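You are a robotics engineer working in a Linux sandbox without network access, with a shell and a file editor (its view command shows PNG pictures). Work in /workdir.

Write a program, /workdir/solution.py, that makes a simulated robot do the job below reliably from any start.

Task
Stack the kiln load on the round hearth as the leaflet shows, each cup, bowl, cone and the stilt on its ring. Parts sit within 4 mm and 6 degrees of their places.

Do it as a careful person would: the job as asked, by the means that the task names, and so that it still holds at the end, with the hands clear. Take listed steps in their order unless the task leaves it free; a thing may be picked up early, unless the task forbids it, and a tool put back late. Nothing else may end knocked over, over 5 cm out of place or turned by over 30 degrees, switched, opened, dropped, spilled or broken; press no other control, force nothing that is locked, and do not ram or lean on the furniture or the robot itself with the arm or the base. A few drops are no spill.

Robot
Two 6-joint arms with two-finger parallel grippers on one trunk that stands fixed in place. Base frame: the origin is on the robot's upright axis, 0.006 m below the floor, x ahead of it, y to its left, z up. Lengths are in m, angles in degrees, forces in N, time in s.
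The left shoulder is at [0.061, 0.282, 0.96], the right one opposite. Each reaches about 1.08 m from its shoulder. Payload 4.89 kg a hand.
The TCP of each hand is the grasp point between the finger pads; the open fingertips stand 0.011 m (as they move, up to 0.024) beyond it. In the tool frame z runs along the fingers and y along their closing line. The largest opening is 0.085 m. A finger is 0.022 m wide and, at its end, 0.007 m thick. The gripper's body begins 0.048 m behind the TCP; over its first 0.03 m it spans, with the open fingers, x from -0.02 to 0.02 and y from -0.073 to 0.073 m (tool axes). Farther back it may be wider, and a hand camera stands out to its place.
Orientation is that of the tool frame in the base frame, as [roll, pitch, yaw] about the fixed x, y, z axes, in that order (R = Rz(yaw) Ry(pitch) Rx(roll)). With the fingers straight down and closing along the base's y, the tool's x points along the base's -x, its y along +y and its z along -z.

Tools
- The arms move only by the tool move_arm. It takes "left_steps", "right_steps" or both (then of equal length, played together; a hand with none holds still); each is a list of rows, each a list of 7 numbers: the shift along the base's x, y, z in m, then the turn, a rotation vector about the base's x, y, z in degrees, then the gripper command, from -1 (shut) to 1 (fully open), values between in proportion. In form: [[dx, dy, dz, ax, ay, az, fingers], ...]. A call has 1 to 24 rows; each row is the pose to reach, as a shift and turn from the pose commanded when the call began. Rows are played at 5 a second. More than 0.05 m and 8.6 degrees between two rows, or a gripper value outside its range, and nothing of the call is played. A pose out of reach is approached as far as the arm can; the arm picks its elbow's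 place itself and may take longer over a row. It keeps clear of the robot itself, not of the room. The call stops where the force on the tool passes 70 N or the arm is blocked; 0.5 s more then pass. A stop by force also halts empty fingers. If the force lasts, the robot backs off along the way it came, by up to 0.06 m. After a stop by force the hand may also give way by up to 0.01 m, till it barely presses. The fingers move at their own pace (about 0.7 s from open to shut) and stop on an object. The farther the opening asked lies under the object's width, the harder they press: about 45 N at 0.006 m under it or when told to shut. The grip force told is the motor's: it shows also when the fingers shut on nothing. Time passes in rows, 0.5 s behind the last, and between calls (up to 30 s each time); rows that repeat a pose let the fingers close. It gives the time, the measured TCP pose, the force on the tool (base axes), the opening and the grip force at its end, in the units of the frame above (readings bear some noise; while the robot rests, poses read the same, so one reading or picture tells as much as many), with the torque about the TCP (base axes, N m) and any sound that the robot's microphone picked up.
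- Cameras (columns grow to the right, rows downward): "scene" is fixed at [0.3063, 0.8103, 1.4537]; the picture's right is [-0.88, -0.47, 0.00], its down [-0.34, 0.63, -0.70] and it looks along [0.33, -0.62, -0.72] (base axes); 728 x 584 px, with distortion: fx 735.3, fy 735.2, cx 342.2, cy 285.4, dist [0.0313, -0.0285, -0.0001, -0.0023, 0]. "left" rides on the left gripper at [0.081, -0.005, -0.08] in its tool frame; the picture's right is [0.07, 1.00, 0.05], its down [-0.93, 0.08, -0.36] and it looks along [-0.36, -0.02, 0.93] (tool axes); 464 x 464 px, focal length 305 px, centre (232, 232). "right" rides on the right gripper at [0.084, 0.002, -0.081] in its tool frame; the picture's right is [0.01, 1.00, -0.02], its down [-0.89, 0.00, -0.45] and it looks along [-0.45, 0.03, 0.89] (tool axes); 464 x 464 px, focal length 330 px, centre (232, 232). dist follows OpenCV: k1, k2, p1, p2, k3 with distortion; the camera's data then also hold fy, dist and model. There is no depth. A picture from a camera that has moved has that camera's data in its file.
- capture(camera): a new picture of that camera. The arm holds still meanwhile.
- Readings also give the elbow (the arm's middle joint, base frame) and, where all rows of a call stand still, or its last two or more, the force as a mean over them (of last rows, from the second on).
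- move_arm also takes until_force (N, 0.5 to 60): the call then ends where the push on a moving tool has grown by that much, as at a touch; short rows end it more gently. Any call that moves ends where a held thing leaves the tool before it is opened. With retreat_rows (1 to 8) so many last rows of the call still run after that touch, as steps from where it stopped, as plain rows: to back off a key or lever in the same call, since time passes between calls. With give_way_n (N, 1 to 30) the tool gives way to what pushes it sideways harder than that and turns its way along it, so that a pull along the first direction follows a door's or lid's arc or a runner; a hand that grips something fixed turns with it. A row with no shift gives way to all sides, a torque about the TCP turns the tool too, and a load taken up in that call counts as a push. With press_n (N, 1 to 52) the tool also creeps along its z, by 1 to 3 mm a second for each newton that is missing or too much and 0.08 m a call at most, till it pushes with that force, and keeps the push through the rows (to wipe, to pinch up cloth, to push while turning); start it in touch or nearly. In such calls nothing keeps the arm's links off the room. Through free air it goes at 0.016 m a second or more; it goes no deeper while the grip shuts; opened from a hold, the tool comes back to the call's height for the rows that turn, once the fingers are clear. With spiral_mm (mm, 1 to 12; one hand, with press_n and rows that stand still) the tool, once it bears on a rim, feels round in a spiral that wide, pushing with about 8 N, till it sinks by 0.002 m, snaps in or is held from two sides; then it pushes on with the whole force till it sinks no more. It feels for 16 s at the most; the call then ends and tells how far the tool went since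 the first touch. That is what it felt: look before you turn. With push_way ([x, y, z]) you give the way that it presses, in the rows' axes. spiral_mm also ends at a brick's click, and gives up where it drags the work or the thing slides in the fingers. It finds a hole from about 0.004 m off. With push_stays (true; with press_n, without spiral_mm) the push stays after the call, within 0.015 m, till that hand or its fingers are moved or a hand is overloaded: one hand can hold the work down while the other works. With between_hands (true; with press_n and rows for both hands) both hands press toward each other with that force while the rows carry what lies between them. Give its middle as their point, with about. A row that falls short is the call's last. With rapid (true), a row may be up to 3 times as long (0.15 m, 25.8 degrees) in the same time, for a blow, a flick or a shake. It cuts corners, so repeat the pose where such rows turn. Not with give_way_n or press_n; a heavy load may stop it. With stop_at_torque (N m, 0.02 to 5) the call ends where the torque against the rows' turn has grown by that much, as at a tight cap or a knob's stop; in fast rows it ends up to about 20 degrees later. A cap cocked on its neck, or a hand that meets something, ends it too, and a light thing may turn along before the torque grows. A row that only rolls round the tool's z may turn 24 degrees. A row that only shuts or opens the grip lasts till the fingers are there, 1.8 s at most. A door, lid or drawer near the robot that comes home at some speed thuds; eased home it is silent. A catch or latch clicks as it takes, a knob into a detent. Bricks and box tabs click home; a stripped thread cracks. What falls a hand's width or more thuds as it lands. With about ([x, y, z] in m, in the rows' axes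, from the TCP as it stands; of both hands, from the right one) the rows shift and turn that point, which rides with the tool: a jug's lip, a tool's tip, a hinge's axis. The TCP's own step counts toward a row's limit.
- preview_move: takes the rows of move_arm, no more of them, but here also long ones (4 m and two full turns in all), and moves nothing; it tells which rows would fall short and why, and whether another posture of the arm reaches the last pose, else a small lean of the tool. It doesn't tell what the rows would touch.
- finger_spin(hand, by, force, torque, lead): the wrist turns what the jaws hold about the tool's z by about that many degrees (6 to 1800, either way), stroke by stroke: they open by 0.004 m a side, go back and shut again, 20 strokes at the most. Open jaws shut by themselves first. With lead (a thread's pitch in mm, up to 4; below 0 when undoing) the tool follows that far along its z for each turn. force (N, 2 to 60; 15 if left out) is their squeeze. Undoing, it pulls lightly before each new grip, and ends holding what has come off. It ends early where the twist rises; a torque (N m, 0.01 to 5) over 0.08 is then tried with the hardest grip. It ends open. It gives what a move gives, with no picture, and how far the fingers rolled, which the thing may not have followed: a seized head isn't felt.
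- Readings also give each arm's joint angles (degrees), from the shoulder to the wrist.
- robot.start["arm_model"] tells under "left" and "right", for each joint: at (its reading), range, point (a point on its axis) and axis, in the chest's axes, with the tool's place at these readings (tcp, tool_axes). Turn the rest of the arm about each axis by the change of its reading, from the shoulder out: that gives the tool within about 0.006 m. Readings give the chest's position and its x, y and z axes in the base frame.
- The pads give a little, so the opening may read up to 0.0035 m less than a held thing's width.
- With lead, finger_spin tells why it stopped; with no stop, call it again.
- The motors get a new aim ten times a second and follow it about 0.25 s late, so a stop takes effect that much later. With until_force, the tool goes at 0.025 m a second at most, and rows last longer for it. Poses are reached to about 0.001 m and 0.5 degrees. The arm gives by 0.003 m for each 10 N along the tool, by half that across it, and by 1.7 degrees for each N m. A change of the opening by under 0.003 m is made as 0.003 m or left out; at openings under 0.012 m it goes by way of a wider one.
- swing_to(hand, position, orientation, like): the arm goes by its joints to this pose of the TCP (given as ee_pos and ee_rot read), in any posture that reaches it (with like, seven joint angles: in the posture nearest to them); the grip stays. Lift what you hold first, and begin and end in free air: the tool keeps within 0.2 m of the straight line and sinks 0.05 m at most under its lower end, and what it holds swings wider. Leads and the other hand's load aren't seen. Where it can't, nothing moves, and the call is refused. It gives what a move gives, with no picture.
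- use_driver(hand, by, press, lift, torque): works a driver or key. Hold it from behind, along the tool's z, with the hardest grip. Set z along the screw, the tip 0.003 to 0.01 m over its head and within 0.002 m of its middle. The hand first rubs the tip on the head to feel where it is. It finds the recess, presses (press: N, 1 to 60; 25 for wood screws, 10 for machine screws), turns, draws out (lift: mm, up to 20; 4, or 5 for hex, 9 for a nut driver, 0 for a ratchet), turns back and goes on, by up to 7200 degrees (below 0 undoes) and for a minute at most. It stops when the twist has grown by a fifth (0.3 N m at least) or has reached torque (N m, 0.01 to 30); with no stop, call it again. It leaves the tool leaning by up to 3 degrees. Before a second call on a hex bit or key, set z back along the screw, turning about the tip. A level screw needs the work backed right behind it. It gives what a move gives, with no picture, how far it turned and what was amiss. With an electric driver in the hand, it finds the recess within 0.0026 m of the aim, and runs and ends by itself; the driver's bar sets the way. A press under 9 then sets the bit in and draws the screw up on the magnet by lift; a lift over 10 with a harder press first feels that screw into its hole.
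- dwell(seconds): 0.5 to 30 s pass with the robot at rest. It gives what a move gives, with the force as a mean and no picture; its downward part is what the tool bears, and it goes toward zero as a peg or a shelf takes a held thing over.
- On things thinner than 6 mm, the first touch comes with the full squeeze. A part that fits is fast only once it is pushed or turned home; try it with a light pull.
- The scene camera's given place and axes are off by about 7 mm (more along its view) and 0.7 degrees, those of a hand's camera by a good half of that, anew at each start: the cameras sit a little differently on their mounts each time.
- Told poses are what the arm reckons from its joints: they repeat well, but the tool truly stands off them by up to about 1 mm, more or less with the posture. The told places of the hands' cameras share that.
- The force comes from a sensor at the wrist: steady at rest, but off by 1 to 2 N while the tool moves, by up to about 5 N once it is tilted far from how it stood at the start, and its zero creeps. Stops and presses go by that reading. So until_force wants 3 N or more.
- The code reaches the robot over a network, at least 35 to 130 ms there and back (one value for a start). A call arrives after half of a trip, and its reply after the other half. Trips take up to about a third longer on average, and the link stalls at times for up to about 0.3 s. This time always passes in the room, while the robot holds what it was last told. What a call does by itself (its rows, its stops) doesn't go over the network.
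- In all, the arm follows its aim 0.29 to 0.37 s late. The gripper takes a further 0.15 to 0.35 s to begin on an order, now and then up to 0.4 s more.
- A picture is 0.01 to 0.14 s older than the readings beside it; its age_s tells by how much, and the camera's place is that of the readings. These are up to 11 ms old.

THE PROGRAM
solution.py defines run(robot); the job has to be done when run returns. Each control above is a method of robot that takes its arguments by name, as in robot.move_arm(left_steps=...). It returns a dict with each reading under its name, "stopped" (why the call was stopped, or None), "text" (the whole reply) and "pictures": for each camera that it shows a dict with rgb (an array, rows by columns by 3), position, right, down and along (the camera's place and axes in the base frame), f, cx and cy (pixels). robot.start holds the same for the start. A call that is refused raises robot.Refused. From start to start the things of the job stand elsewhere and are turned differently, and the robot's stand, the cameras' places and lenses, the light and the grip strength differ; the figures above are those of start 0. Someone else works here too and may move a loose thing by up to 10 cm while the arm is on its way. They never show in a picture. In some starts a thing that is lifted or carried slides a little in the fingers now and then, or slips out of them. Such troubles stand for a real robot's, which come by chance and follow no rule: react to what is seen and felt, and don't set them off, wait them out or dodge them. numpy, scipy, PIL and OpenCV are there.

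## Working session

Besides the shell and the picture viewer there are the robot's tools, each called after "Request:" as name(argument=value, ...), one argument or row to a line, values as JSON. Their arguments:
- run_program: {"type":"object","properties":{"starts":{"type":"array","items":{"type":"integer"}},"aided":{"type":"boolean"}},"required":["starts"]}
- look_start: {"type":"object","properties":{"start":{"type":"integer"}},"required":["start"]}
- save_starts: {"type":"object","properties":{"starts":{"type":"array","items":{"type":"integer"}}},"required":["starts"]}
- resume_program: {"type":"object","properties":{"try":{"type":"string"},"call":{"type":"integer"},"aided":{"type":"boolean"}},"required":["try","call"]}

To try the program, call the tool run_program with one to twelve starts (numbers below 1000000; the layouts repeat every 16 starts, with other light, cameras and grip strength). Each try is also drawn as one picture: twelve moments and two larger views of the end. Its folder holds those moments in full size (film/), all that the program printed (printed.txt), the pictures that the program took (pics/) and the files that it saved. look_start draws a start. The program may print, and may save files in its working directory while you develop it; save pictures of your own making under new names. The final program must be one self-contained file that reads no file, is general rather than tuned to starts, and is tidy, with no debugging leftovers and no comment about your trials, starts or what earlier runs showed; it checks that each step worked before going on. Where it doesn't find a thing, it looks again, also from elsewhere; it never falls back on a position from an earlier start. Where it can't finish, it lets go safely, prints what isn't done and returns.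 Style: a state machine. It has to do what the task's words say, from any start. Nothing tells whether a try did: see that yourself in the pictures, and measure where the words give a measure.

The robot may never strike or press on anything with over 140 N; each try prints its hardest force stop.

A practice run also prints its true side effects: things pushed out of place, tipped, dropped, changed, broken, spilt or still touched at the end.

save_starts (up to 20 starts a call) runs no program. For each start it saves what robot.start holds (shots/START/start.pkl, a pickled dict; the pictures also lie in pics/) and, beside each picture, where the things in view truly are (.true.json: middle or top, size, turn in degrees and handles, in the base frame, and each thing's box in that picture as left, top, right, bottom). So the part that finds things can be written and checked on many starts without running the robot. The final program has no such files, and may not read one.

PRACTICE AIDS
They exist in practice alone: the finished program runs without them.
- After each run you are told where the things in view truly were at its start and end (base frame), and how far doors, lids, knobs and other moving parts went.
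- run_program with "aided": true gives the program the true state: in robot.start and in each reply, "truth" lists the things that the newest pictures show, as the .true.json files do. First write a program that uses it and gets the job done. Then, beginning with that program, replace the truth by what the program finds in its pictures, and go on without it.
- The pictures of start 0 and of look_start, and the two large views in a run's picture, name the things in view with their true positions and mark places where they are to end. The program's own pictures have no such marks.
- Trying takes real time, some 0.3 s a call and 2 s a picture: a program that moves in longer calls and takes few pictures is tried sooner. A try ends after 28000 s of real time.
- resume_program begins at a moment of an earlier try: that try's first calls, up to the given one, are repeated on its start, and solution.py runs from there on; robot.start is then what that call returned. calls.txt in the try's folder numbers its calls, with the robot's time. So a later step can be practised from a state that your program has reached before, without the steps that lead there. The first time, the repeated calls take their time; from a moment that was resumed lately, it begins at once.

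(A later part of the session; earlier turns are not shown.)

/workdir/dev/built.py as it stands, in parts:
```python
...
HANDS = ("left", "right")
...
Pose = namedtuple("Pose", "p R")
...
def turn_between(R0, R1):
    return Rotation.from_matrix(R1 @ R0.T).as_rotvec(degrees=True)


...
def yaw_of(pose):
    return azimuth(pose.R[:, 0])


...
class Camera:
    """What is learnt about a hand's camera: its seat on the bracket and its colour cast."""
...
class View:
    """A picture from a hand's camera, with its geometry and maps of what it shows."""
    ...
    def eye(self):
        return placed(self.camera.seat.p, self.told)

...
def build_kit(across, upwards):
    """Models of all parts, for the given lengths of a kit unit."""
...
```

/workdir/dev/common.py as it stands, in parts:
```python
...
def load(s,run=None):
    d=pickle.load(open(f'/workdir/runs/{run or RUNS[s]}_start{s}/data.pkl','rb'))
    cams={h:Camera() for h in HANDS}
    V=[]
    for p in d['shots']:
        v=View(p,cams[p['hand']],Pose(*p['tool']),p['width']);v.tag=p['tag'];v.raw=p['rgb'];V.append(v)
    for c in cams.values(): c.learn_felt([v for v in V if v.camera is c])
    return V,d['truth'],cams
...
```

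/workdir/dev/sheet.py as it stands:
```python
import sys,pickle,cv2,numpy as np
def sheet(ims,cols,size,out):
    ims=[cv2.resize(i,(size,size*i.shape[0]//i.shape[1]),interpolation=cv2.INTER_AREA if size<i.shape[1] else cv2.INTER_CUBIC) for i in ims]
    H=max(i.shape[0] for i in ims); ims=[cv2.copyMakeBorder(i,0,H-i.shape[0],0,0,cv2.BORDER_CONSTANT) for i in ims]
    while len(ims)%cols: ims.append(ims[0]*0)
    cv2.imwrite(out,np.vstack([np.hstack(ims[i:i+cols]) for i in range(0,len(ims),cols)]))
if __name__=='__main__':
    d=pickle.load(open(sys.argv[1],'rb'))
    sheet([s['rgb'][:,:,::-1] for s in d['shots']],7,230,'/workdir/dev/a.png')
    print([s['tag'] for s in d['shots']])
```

```bash
cd /workdir; for s in 2 8; do grep -B6 -A2 'left the tool' runs/009_start$s/log.txt | cut -c1-130; done; python3 dev/summ.py 009_start3 009_start7 009_start1 009_start6 | cut -c1-260; python3 dev/summ.py -a 009_start5 | head -9 | cut -c1-200
```

```text
 250.0     look_for approach cup [708.5,241.0,720.6] q0.66 d[0.1,0.0,0.0] yaw0.0
 253.2       #128 move_arm r 12 6 [705.2,234.9,766.8] F [0.0, -2.0, 0.4] w 0.0511 0.0
 253.2 GRASP cup right slot
 254.8       #129 move_arm r 2  [705.2,234.8,766.9] F [-0.1, -1.7, 0.6] w 0.0377 54.8
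 257.0       #130 move_arm r 21  [774.7,183.6,866.6] F [-0.5, -0.8, 1.0] w 0.0326 0.4
 257.0    >> heard: thud
 257.0    >> stopped in row 8 (right hand): the held thing left the tool; the commanded pose is now the measured one
 257.0 RECOVER cup right slot
 258.5       #131 move_arm r 4  [775.1,182.7,865.8] F [-0.3, -1.3, 1.2] w 0.0326 0.2
 274.0     pic 37 #134
 274.0     look_for approach cup [615.5,-270.4,711.5] q0.75 d[0.0,0.2,0.0] yaw0.0
 277.3       #135 move_arm r 12 6 [615.8,-265.2,765.6] F [0.6, 0.0, -1.2] w 0.053 0.1
 277.3 GRASP cup right slot
 279.3       #136 move_arm r 2  [615.8,-265.2,765.7] F [0.4, 0.6, -0.8] w 0.0394 31.5
 281.5       #137 move_arm r 16  [675.9,-252.0,877.9] F [0.6, -0.2, -0.7] w 0.0331 0.1
 281.5    >> stopped in row 8 (right hand): the held thing left the tool; the commanded pose is now the measured one
 281.5 RECOVER cup right slot
 283.1       #138 move_arm r 4  [675.9,-252.0,877.9] F [0.5, -0.2, -0.8] w 0.0331 0.0
== /workdir/runs/009_start3 26 rows
 139.4 world [875.3,-227.4,727.5] yaw 103.5 [100.5,117.8,692.2] missing {'cone': 1, 'cup': 1, 'bowl': 1, 'short prop': 1, 'stilt': 1, 'pot': 1} !
 139.4 !SEARCH new:cone.93 new:bowl.62 new:cup.80
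 173.2 cone L25 c1.1 r tak:cone.32 tak:cone.40 tak:cup.63 new:cone.78 new:cone.89 new:bowl.80
 194.4 cone L15 c1.1 r tak:cup.50 app.71 hand0.82 [0.7,-0.2,4.5] [ 1. 3.4 -0. ] !low-5.1 che.83 !NO 2.1mm 8.7deg
 229.9 cone L25 c1.1 r PARK tak:bowl.43 tak:cone.60 app.86 hand0.86 [0.0,-0.1,2.8] [-1.6 -0.1 0. ] !low6.3 che.89
 269.3 cone L25 c1.1 r new:bowl.81 new:stilt.93 app.78 hand0.88 [0.1,-0.5,-0.8] [-1.9 -0.4 -0. ] !low-5.2 che.88 !NO 3.8mm 0.2deg
 303.6 cone L25 c1.1 r PARK tak:cone.66 new:pot.58 app.90 hand0.96 [-0.0,-0.3,2.4] [-2.4 0.1 -0. ] !low6.2 che.84
 335.7 cone L25 c1.1 r app.76
 348.1 !RECOVER c
 351.2 !SEARCH co tak:bowl.58 tak:cone.61
 367.0 cone L25 c1.1 r tak:bowl.51 app.13
 376.6 !SEARCH co tak:cone.62 new:cone.64 new:bowl.74 tak:bowl.63
 391.4 cone L25 c1.1 r tak:cone.45 new:cone.72
 397.1 cone L25 c1.6 r tak:stilt.64
 408.4 cone L25 c1.6 r app.62
 422.3 !RECOVER c
 425.5 !SEARCH co tak:bowl.65 tak:cone.61 tak:cone.63 tak:bowl.61 tak:bowl.64 tak:cone.60 tak:cone.51 new:cone.68
 461.1 cone L25 c1.1 r tak:bowl.66 app.72
 475.8 !RECOVER c
 478.9 !SEARCH co tak:cone.65 tak:cone.65 tak:cup.64 tak:bowl.63 tak:cone.60 tak:cone.61
 501.3 cone L25 c1.1 r tak:cup.60 tak:bowl.60 app.62 hand0.81 [0.2,0.5,6.9] [-3.2 0.9 0. ] !low-5.0 che.88 !NO 1.5mm 5.7deg
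 572.6 cup L25 c0.0 r app.79 hand0.87 [-1.1,-1.0,0.4] [-1.1 1.1 -0. ] !low-5.9 che.51 !NO 2.4mm 0.0deg
 605.4 cup L25 c0.0 r tak:cup.50 new:cone.58 new:stilt.61 new:pot.55
 609.6 cup L25 c0.0 r tak:stilt.63 app.73 hand0.82 [0.1,0.2,1.2] [-0.5 0.1 -0. ]
 632.9 !RECOVER c
== /workdir/runs/009_start7 16 rows
 139.6 world [900.9,106.1,748.8] yaw 65.5 [97.6,90.1,721.8] missing {'tall prop': 1} !
 139.6 !SEARCH new:cone.57 new:tall.70 new:short.57
 241.9 cup L25 c0.0 l tak:bowl.54
 254.0 !SEARCH cu tak:pot.64 new:bowl.70
 269.2 cup L25 c0.0 l tak:bowl.55 app.05
 279.2 !SEARCH cu new:cup.74
 478.4 shelf L62 c4.1 i.96 i.95 i.93 i.94 i.91 i.90 i.91 l app.34
 507.1 shelf L62 c4.0 i.98 i.97 i.97 i.97 i.90 i.91 i.89 l app.35 !low23.0 !low23.4 !low23.1 !low23.1 !low23.4 !low23.7 !low23.4 !low23.2 !low23.1 !low23.4 !low23.4
 618.1 !RECOVER s
== /workdir/runs/009_start1 23 rows
 140.8 world [874.5,63.9,792.8] yaw 14.4 [109.3,113.8,758.7] missing {'cone': 1, 'cup': 2, 'short prop': 1} !
 140.8 !SEARCH new:cup.78 new:cup.57 tak:cup.59 new:cup.71 new:stilt.55
 266.7 cup L15 c0.1 l
 360.4 tall prop L25 c0.3 l new:short.88 app.87 hand0.32 [0.7,-0.4,3.5] [0.3 0.5 0. ] !low3.1 che.83 OK 1.4mm 0.0deg
 574.3 !SEARCH sh new:cone.79
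 598.8 cone L45 c2.2 l app.91 hand0.45 [-0.3,0.3,1.2] [-1.8 -1.8 0. ] low-1.2 che.87 !NO 2.8mm 1.6deg
== /workdir/runs/009_start6 22 rows
== /workdir/runs/009_start5 71 rows
 123.4 world [929.0,180.3,719.0] yaw 103.9 [110.1,116.3,684.1] missing {'cone': 1, 'pot': 1} !
 123.4 !SEARCH new:cone.58
 158.6 cone L15 c2.5 l app.69
 180.8 !RECOVER c
 183.9 !SEARCH co tak:bowl.63 tak:bowl.60 tak:cone.55 tak:bowl.63 tak:stilt.55 new:stilt.64
 212.4 cone L15 c2.0 l app.68
 235.1 !RECOVER c
 238.1 !SEARCH co tak:bowl.61 new:stilt.98 new:stilt.61 tak:bowl.60 new:cone.56 new:pot.73
```

```bash
cd /workdir/dev && export OMP_NUM_THREADS=1 && cat >> common.py <<'E'
def loadr(name):
    """a try made with debug.py: views (with .tag,.raw,.info), data, kit"""
    d=pickle.load(open(glob.glob(f'/workdir/runs/{name}/data.pkl')[0],'rb'))
    cams={h:Camera() for h in HANDS}
    for h in HANDS: cams[h].seat=Pose(*d['seat'][h]);cams[h].felt=d['felt'][h]
    V=[]
    for p in d['shots']:
        v=View(p,cams[p['hand']],Pose(*p['tool']),p['width']);v.tag=p['tag'];v.raw=p['rgb'];v.info=p;V.append(v)
    w=d['world'];d['cams']=cams
    return V,d,w and build_kit(w['across'],w['upwards'])
def truths(V):
    T={}
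    for v in V:
        for t in v.info['truth'] or []: T[(t['name'],tuple(np.round(t['centre'],2)))]=t
    return list(T.values())
def groundpic(w):
    g=w.ground;im=np.full(g.distance.shape+(3,),255,np.uint8)
    def px(p): return np.round((p-g.middle)[...,:2]/g.CELL+g.HALF).astype(int)
    q=px(g.standing_room);im[q[:,1],q[:,0]]=(170,220,170)
    im[g.distance<0]=(80,80,200)
    q=px(g.parking_room);im[q[:,1],q[:,0]]=0
    for p in w.loose+w.stacked: cv2.circle(im,tuple(px(p.middle).tolist()),int(p.kind.radius/g.CELL),(200,0,0),1)
    return np.ascontiguousarray(im.transpose(1,0,2)[::-1,::-1])
E
cat > t_a.py <<'E'
from common import *
for s in (1,3,5,7):
    V,d,kit=loadr(f'009_start{s}');U=[v for v in V if v.tag in('find_discs','survey')];T=truths(U)
    print(s,len(U),d['felt'],{h:(np.round(c.seat.p*1e3,1),np.round(turn_between(np.eye(3),c.seat.R),2)) for h,c in d['cams'].items()})
    print('   ',[(t['centre'],t['foot_top_z'],t['yaw']) for t in T if 'shelf' in t['name']],[(np.round(p[0],4),round(yaw_of(Pose(*p)))) for n,p in V[len(U)].info['loose'] if n=='shelf'],min(t['foot_top_z'][0] for t in T),[t['size'] for t in T if 'tall' in t['name']][:1])
    if s==3: sheet([v.raw[:,:,::-1] for v in U[:24]],8,170,'a.png')
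E
python3 t_a.py
```

```text
1 26 {'left': array([-0.2605, -0.0586], dtype=float32), 'right': array([-0.309, -0.084], dtype=float32)} {'left': (array([-5.5, -0.5, -7.1]), array([0.22, 0.11, 0.52])), 'right': (array([-1.6, -2. ,  8.9]), array([-0.03, -0.17,  0.27]))}
    [([0.829, 0.341, 0.802], [0.796, 0.807], -96.0), ([0.948, -0.237, 0.802], [0.796, 0.807], -60.0)] [(array([ 0.9483, -0.2371,  0.8083]), 30), (array([0.8289, 0.3411, 0.808 ]), 113)] 0.759 [[0.027, 0.027, 0.099]]
3 25 {'left': array([-0.1714, -0.1223], dtype=float32), 'right': array([-0.1405, -0.19  ], dtype=float32)} {'left': (array([-0.2, -0.3, -3.6]), array([ 0.28, -0.23, -0.04])), 'right': (array([  4.1,   1.5, -11.5]), array([ 0.08,  0.02, -0.14]))}
    [([0.945, -0.021, 0.736], [0.731, 0.741], -110.0), ([0.897, -0.454, 0.736], [0.731, 0.741], -76.0)] [(array([ 0.8972, -0.454 ,  0.7418]), 14), (array([ 0.9452, -0.0211,  0.7415]), 100)] 0.699 [[0.024, 0.024, 0.087]]
5 24 {'left': array([-0.1423, -0.1239], dtype=float32), 'right': array([-0.2097, -0.0669], dtype=float32)} {'left': (array([ -3.4,  -3. , -17.5]), array([-0.19,  0.  , -0.09])), 'right': (array([-1. ,  2.9, -6.2]), array([-0.19,  0.04, -0.17]))}
    [([0.87, 0.397, 0.73], [0.725, 0.734], -99.0), ([1.012, -0.052, 0.73], [0.725, 0.734], -52.0)] [(array([ 1.0111, -0.0513,  0.7352]), 38), (array([0.8696, 0.3972, 0.7353]), 112)] 0.691 [[0.026, 0.026, 0.083]]
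7 26 {'left': array([-0.2286, -0.1839], dtype=float32), 'right': array([-0.2917, -0.2304], dtype=float32)} {'left': (array([ 0.8, -0. ,  1.3]), array([ 0.03,  0.1 , -0.92])), 'right': (array([3.5, 4.1, 3.2]), array([-0.17,  0.24,  0.16]))}
    [([0.835, 0.369, 0.759], [0.755, 0.764], -90.0), ([0.908, -0.127, 0.759], [0.755, 0.764], -69.0)] [(array([ 0.908 , -0.1265,  0.7633]), 21), (array([0.8367, 0.3704, 0.7623]), 15)] 0.721 [[0.024, 0.024, 0.079]]
```

View /workdir/dev/a.png

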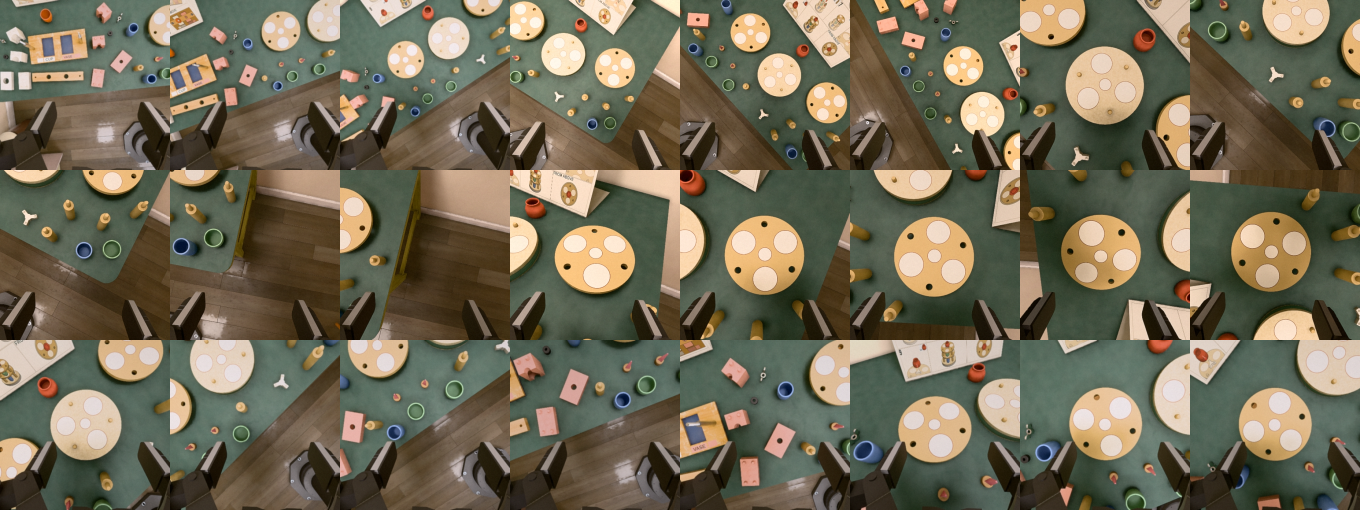

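```bash
cd /workdir && ls && ls dev runs && wc -l dev/p*.py && cat dev/p1_arm.py dev/p2_view.py
```

```text
__pycache__
dev
pics
runs
shots
solution.py
start0
dev:
a.png
b.png
build.sh
built.py
cal0.pkl
cal1.pkl
cal10.pkl
cal12.pkl
cal14.pkl
cal2.pkl
cal3.pkl
cal4.pkl
cal8.pkl
collect.py
collect2.py
common.py
debug.py
ed.py
lib0.py
m0.png
m1.png
m2.png
m3.png
mont.py
p1_arm.py
p2_view.py
p3_shape.py
p4_world.py
p5_plan.py
p6_job.py
sheet.py
summ.py
t_a.py
t_cache.py
t_col.py
t_det.py
t_det2.py
t_disc.py
t_plan.py
t_prof.py
t_rect.py
t_res.py
t_res2.py
t_row.py
t_set.py
t_sp.py
t_st.py
t_world.py
x1.py

runs:
002_start0
004_start0
005_start1
005_start10
005_start12
005_start14
005_start2
005_start3
005_start4
005_start8
006_start0
006_start14
007_start0
008_start0
009_start1
009_start2
009_start3
009_start4
009_start5
009_start6
009_start7
009_start8
  263 dev/p1_arm.py
  164 dev/p2_view.py
  399 dev/p3_shape.py
  247 dev/p4_world.py
  297 dev/p5_plan.py
  446 dev/p6_job.py
 1816 total
import copy
import math
from collections import Counter, namedtuple
from enum import Enum, auto
from functools import cached_property, lru_cache
from itertools import combinations, product

import cv2
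import numpy as np
from scipy.optimize import least_squares
from scipy.spatial.transform import Rotation

# --------------------------------------------------------------------------
# Geometry
# --------------------------------------------------------------------------

HANDS = ("left", "right")
SIDE = {"left": 1.0, "right": -1.0}
OTHER = {"left": "right", "right": "left"}
UP = np.array([0.0, 0.0, 1.0])

Pose = namedtuple("Pose", "p R")


def norm(v):
    return float(np.linalg.norm(v))


def unit(v):
    return v / np.maximum(np.linalg.norm(v, axis=-1, keepdims=True), 1e-12)


def wrap(angle, period=360.0):
    return (angle + period / 2) % period - period / 2


def heading(angle):
    return np.array([math.cos(math.radians(angle)), math.sin(math.radians(angle)), 0.0])


def azimuth(v):
    return math.degrees(math.atan2(v[1], v[0]))


def turn(rotvec):
    """Rotation matrix of a rotation vector in degrees."""
    return cv2.Rodrigues(np.radians(np.asarray(rotvec, float)))[0]


def turn_between(R0, R1):
    return Rotation.from_matrix(R1 @ R0.T).as_rotvec(degrees=True)


def turn_onto(a, b):
    """Shortest rotation that takes the unit vector a to b."""
    axis = np.cross(a, b)
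    return turn(unit(axis) * math.degrees(math.atan2(norm(axis), a @ b)))


def angle_between(a, b):
    return math.degrees(math.atan2(norm(np.cross(a, b)), a @ b))


def tool_axes(yaw, lean, roll=0.0):
    """Fingers down, leaning towards the heading yaw; unrolled, the camera is on that side."""
    return (turn(UP * yaw) @ turn([0, -lean, 0]) @ np.diag([1.0, -1.0, -1.0])
            @ turn(UP * roll))


def upright(p, yaw=0.0):
    return Pose(np.asarray(p, float), turn(UP * yaw))


def yaw_of(pose):
    return azimuth(pose.R[:, 0])


def tilt_of(pose):
    return angle_between(pose.R[:, 2], UP)


def apart(p, q):
    """Distance seen from above."""
    return np.linalg.norm((p - q)[..., :2], axis=-1)


def compose(a, b):
    return Pose(a.p + a.R @ b.p, a.R @ b.R)


def inverse(pose):
    return Pose(-pose.R.T @ pose.p, pose.R.T)


def placed(points, pose):
    return pose.p + points @ pose.R.T


def shifted(pose, by):
    return Pose(pose.p + by, pose.R)


def at_height(pose, z):
    return Pose(np.array([pose.p[0], pose.p[1], z]), pose.R)


def blend(a, b, s):
    return Pose(a.p + s * (b.p - a.p), turn(s * turn_between(a.R, b.R)) @ a.R)


# --------------------------------------------------------------------------
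# Arm kinematics and motion
# --------------------------------------------------------------------------

UPPER_ARM, FOREARM, WRIST_OFFSET, WRIST_LINK, TOOL_LENGTH = 0.425, 0.392, 0.134, 0.1, 0.242
JOINT_LOW = np.array([-120.0, -40.0, 14.0, -60.0, 25.0, -171.0])
JOINT_HIGH = np.array([120.0, 106.0, 155.0, 267.0, 155.0, 171.0])
FULL_OPENING = 0.085


def shoulder(hand):
    return np.array([0.06, 0.42 * SIDE[hand], 0.96])


def joints_for(hand, pose, flipped=False, slack=0.0):
    """The six joint angles for a pose, or None if it is not comfortably within reach.

    In the flipped posture the wrist stands above a level tool instead of below it.
    """
    side, z = SIDE[hand], pose.R[:, 2]
    wrist = pose.p - TOOL_LENGTH * z - shoulder(hand)
    if norm(wrist[:2]) < 0.22:
        return None
    plane = azimuth(wrist) + side * math.degrees(math.asin(WRIST_OFFSET / norm(wrist[:2])))
    out, across = heading(plane), heading(plane + 90)
    j5 = math.acos(np.clip(-side * z @ across, -1, 1)) * (-1 if flipped else 1)
    link = unit(np.cross(z, across)) * (-1 if flipped else 1)
    r, h = (wrist - WRIST_LINK * link) @ out, (wrist - WRIST_LINK * link)[2]
    bend = (r * r + h * h - UPPER_ARM ** 2 - FOREARM ** 2) / (2 * UPPER_ARM * FOREARM)
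    if abs(bend) > 1:
        return None
    j3 = math.acos(bend)
    j2 = math.atan2(r, h) - math.atan2(FOREARM * math.sin(j3), UPPER_ARM + FOREARM * bend)
    j4 = math.degrees(j2 + j3 - math.atan2(link @ out, link[2])) + 90
    j6 = -side * math.atan2(np.cross(-link, pose.R[:, 0]) @ z, -link @ pose.R[:, 0])
    q = np.array([-side * plane, math.degrees(j2), math.degrees(j3), wrap(j4 - 105) + 105,
                  math.degrees(j5), math.degrees(j6)])
    folded = np.array([*q[:4], abs(q[4]), q[5]])
    return q if np.all((folded >= JOINT_LOW - slack) & (folded <= JOINT_HIGH + slack)) else None


def arm_chain(hand, q):
    """Elbow, end of the forearm, the two wrist centres, and the tool's pose."""
    side = SIDE[hand]
    out, across = heading(-side * q[0]), heading(90 - side * q[0])

    def slanted(angle):
        return out * math.sin(math.radians(angle)) + UP * math.cos(math.radians(angle))

    elbow = shoulder(hand) + UPPER_ARM * slanted(q[1])
    forearm_end = elbow + FOREARM * slanted(q[1] + q[2])
    first_wrist = forearm_end - side * WRIST_OFFSET * across
    link = slanted(q[1] + q[2] - q[3] + 90)
    wrist = first_wrist + WRIST_LINK * link
    j5 = math.radians(q[4])
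    z = np.cross(across, link) * math.sin(j5) - side * across * math.cos(j5)
    x = turn(-side * q[5] * z) @ -link
    tool = Pose(wrist + TOOL_LENGTH * z, np.column_stack([x, np.cross(z, x), z]))
    return elbow, forearm_end, first_wrist, wrist, tool


class Setback(Exception):
    """A step did not go as planned."""


class Arm:
    """One arm: its latest readings and its basic moves."""

    ROW_SHIFT, ROW_TURN = 0.045, 8.0

    def __init__(self, robot, hand):
        self.robot, self.hand = robot, hand
        self.read(robot.start)
        self.opening = FULL_OPENING
        picture = robot.start["pictures"][hand]
        axes = np.column_stack([picture["right"], picture["down"], picture["along"]])
        self.mount = Pose(self.pose.R.T @ (np.array(picture["position"]) - self.pose.p),
                          self.pose.R.T @ axes)

    def read(self, reply):
        def value(name):
            return np.array(reply[self.hand + "_" + name], float)

        self.pose = Pose(value("ee_pos"),
                         Rotation.from_euler("xyz", value("ee_rot"), degrees=True).as_matrix())
        self.force = value("force")
        self.width = float(value("width"))
        self.squeeze = float(value("grasp_force"))
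        self.joints = np.delete(value("joint angles"), 2)
        self.stopped = reply["stopped"]

    @property
    def flipped(self):
        return self.joints[4] < 0

    def play(self, poses, **options):
        """Send poses as rows. Returns False if the arm was stopped or fell short."""
        grip = float(np.clip(2 * self.opening / FULL_OPENING - 1, -1, 1))
        aim = self.pose
        for first in range(0, len(poses), 24):
            batch = poses[first:first + 24]
            rows = [[*map(float, pose.p - aim.p), *map(float, turn_between(aim.R, pose.R)), grip]
                    for pose in batch]
            self.read(self.robot.move_arm(**{self.hand + "_steps": rows}, **options))
            aim = batch[-1]
            if (self.stopped or norm(aim.p - self.pose.p) > 0.012
                    or norm(turn_between(aim.R, self.pose.R)) > 5):
                return False
        return True

    def rows_along(self, path, pace=1.0):
        """Rows that follow a chain of poses from the present one, easing in and out."""
        chain = [self.pose, *path]
        lengths = [max(norm(b.p - a.p) / self.ROW_SHIFT,
                       norm(turn_between(a.R, b.R)) / self.ROW_TURN, 1e-6) / pace
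                   for a, b in zip(chain, chain[1:])]
        marks = np.concatenate([[0], np.cumsum(lengths)])
        steps = np.array([0.5, *[1.0] * max(0, math.ceil(marks[-1] - 1.2)), 0.55, 0.15])
        rows = []
        for done in np.cumsum(steps) / steps.sum() * marks[-1]:
            i = min(np.searchsorted(marks, done), len(lengths)) - 1
            rows.append(blend(chain[i], chain[i + 1], (done - marks[i]) / lengths[i]))
        return rows + [chain[-1]]

    def move(self, *path, pace=1.0, **options):
        return self.play(self.rows_along(path, pace), **options)

    def joint_path(self, goal):
        """Poses from here to a goal along which no joint passes its end."""
        joints = joints_for(self.hand, goal, self.flipped, slack=3.5)
        if joints is None:
            raise Setback("a pose is out of reach")
        change = joints - self.joints
        count = 2 + int(max(apart(goal.p, self.pose.p) / 0.03, np.abs(change).max() / 8))
        between = [at_height(arm_chain(self.hand, self.joints + s * change)[-1],
                             self.pose.p[2] + s * (goal.p[2] - self.pose.p[2]))
                   for s in np.arange(1, count) / count]
        return [self.pose, *between, goal]

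    def swing(self, pose, flipped):
        """Change between the plain and the flipped posture."""
        self.read(self.robot.swing_to(
            hand=self.hand, position=pose.p.tolist(),
            orientation=Rotation.from_matrix(pose.R).as_euler("xyz", degrees=True).tolist(),
            like=np.insert(joints_for(self.hand, pose, flipped), 2, 0).tolist()))

    def set_opening(self, opening):
        self.opening = float(np.clip(opening, 0, FULL_OPENING))
        self.play([self.pose] * 2)

    def camera_over(self, point, R, distance):
        """The tool pose with axes R whose camera looks at a point from a distance."""
        return Pose(point - R @ (self.mount.p + distance * self.mount.R[:, 2]), R)


# --------------------------------------------------------------------------
# Pictures
# --------------------------------------------------------------------------

def fingertip_reach(opening):
    """How far the fingertips stand beyond the TCP at an opening."""
    return math.sqrt(0.0575 ** 2 - (opening / 2 - 0.0057) ** 2) - 0.033


def finger_blocks(opening):
    """Each finger as convex blocks, each given by eight corners in the tool frame."""
    half, tip = opening / 2, fingertip_reach(opening)
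    knuckle = 0.055 + 0.018 * math.sin(opening / FULL_OPENING * math.pi / 2)
    sections = [(tip, 0.011, half, half + 0.0075),
                (tip - 0.019, 0.011, half, half + 0.009),
                (tip - 0.036, 0.012, half, half + 0.018),
                (tip - 0.050, 0.019, half, half + 0.031),
                (-0.060, 0.020, 0.012, knuckle),
                (-0.085, 0.020, 0.0, knuckle - 0.005)]
    return [np.array([[sign * x, side * y, z] for z, x, inner, outer in pair
                      for y in (inner, outer) for sign in (-1, 1)])
            for side in (-1, 1) for pair in zip(sections, sections[1:])]


def ramp(x, low, high):
    return np.clip((x - low) / (high - low), 0, 1)


def sample(image, pixels):
    """Interpolated values of an image at an array of (column, row) places."""
    flat = np.zeros((-(-pixels[..., 0].size // 256) * 256 + 256, 2), np.float32)
    flat[:pixels[..., 0].size] = pixels.reshape(-1, 2)
    values = cv2.remap(image, flat.reshape(-1, 256, 2), None, cv2.INTER_LINEAR,
                       borderMode=cv2.BORDER_REPLICATE)
    values = values.reshape(len(flat), -1)[:pixels[..., 0].size]
    return values.reshape(pixels.shape[:-1] + image.shape[2:])


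def stamp(mask, pixels, value):
    cv2.fillConvexPoly(mask, cv2.convexHull(pixels.clip(-3000, 3000).astype(np.int32)), value)


def square(size):
    return np.ones((size, size), np.uint8)


class Camera:
    """What is learnt about a hand's camera: its seat on the bracket and its colour cast."""

    def __init__(self):
        self.seat = upright(np.zeros(3))
        self.felt = np.array([-0.2, -0.14])

    def learn_felt(self, views):
        tints = np.vstack([view.tint[::4, ::4].reshape(-1, 2) for view in views])
        green = tints[(tints[:, 0] < -0.05) & (tints[:, 1] < 0.08)]
        if len(green) > 500:
            self.felt = np.median(green, axis=0)


class View:
    """A picture from a hand's camera, with its geometry and maps of what it shows."""

    def __init__(self, picture, camera, tool, opening):
        self.camera, self.tool = camera, tool
        self.told = Pose(np.array(picture["position"], float),
                         np.column_stack([picture["right"], picture["down"], picture["along"]]))
        self.focal = picture["f"]
        self.centre = np.array([picture["cx"], picture["cy"]]) - 0.5
        self.rgb = cv2.GaussianBlur(np.asarray(picture["rgb"], np.float32), (0, 0), 0.6)
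        self.tint = np.log((self.rgb[..., ::2] + 8) / (self.rgb[..., 1:2] + 8))
        sight = np.ones(self.rgb.shape[:2], np.uint8)
        for block in finger_blocks(opening):
            if block[:, 2].min() > -0.07:
                stamp(sight, self.project(tool.p + block @ tool.R.T), 0)
        self.sight = cv2.erode(sight, square(7), borderType=cv2.BORDER_CONSTANT, borderValue=0)

    @cached_property
    def colours(self):
        """For each colour of the kit, how well each pixel fits it (0 to 1)."""
        warm, cool = np.moveaxis(self.tint - self.camera.felt, 2, 0)
        green = self.rgb[..., 1]
        ridge = cv2.morphologyEx(np.log(green + 8), cv2.MORPH_TOPHAT, square(15))
        groove = cv2.morphologyEx(green, cv2.MORPH_BLACKHAT, square(5))
        maps = {
            "blue": ramp(cool - 0.5 * warm.clip(0), 0.08, 0.2) * ramp(warm, 0.25, 0.15),
            "tan": ramp(warm, 0.12, 0.24) * ramp(warm - cool, 0.18, 0.32) * ramp(warm, 0.9, 0.7),
            "red": ramp(warm, 0.5, 0.7) * ramp(warm - cool, 0.45, 0.7),
            "pink": ramp(warm, 0.3, 0.5) * ramp(warm + cool, 0.42, 0.65),
            "white": (ramp(warm, 0.03, 0.09) * ramp(cool, -0.08, -0.02)
                      * ramp(warm - cool, 0.45, 0.33) * ramp(green, 110, 150)),
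            "rim": ramp(ridge, 0.1, 0.25) * ramp(warm, 0.33, 0.22) * ramp(cool, 0.2, 0.1),
            "felt": ramp(np.hypot(warm, cool), 0.22, 0.12) * ramp(green, 25, 40),
            "line": cv2.GaussianBlur(ramp(groove, 6, 25), (0, 0), 1.2) * 1.5,
        }
        return {name: values.astype(np.float32) for name, values in maps.items()}

    @cached_property
    def edge_field(self):
        """Edge strength and direction, as a vector at twice the gradient's angle."""
        level = 22 * np.sqrt(self.rgb + 8)
        dx, dy = (cv2.Sobel(level, cv2.CV_32F, *order) / 4 for order in ((1, 0), (0, 1)))
        field = np.dstack([(dx * dx - dy * dy).sum(axis=2), 2 * (dx * dy).sum(axis=2)])
        power = (dx * dx + dy * dy).sum(axis=2)
        field /= (0.5 * (power + cv2.dilate(power, square(3))) + 200)[..., None]
        return cv2.GaussianBlur(field, (0, 0), 0.8)

    @property
    def eye(self):
        return placed(self.camera.seat.p, self.told)

    @property
    def axes(self):
        return self.told.R @ self.camera.seat.R

    def without(self, bodies):
        """The same picture with some bodies, each given by its corners, blanked out."""
        rest = copy.copy(self)
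        rest.colours, rest.edge_field = self.colours, self.edge_field
        free = np.ones_like(self.sight)
        for corners in bodies:
            if ((corners - self.eye) @ self.axes[:, 2]).min() > 0.01:
                stamp(free, self.project(corners), 0)
        rest.sight = self.sight & cv2.erode(free, square(5))
        return rest

    def project(self, points):
        local = (points - self.eye) @ self.axes
        return self.centre + self.focal * local[..., :2] / np.maximum(local[..., 2:], 0.01)

    def on_level(self, pixels, z):
        """The points at height z that are seen at these pixels."""
        rays = (np.asarray(pixels) - self.centre) / self.focal @ self.axes[:, :2].T + self.axes[:, 2]
        return self.eye + rays * (z - self.eye[2]) / np.minimum(rays[..., 2:], -1e-3)

    def shows(self, pixels):
        return sample(self.sight, pixels) > 0

    def normals(self, points, tangents):
        """Pixels of contour points, and the directions across the contour there."""
        pixels = self.project(points)
        along = unit(self.project(points + 1e-4 * tangents) - pixels)
        return pixels, np.stack([along[..., 1], -along[..., 0]], axis=-1)

    def edges_near(self, pixels, normals, reach, lines=False):
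        """Offset and strength of the likeliest edge, or thin dark line, along each normal."""
        steps = np.arange(-reach - 2, reach + 2.01, 0.5)
        strip = sample(self.rgb, pixels[:, None] + steps[:, None] * normals[:, None])
        if lines:
            grey = strip[..., :2].mean(axis=2)
            response = (grey[:, :-6] + grey[:, 6:]) / 2 - grey[:, 3:-3]
            response -= 0.25 * np.abs(grey[:, :-6] - grey[:, 6:]).clip(20) - 5
        else:
            strip = 22 * np.sqrt(strip + 8)
            response = np.linalg.norm(strip[:, 5:-1] - strip[:, 1:-5], axis=2)
        before, here, after = response[:, :-2], response[:, 1:-1], response[:, 2:]
        steps = steps[4:-4]
        worth = np.where((here >= before) & (here > after), np.sqrt(here.clip(0, 60)), 0)
        pick = np.arange(len(pixels)), (worth / (1 + (steps / reach) ** 2)).argmax(axis=1)
        bend = np.minimum(before[pick] + after[pick] - 2 * here[pick], -1e-6)
        fine = np.clip(0.25 * (before[pick] - after[pick]) / bend, -0.25, 0.25)
        return steps[pick[1]] + fine, worth[pick] ** 2
```

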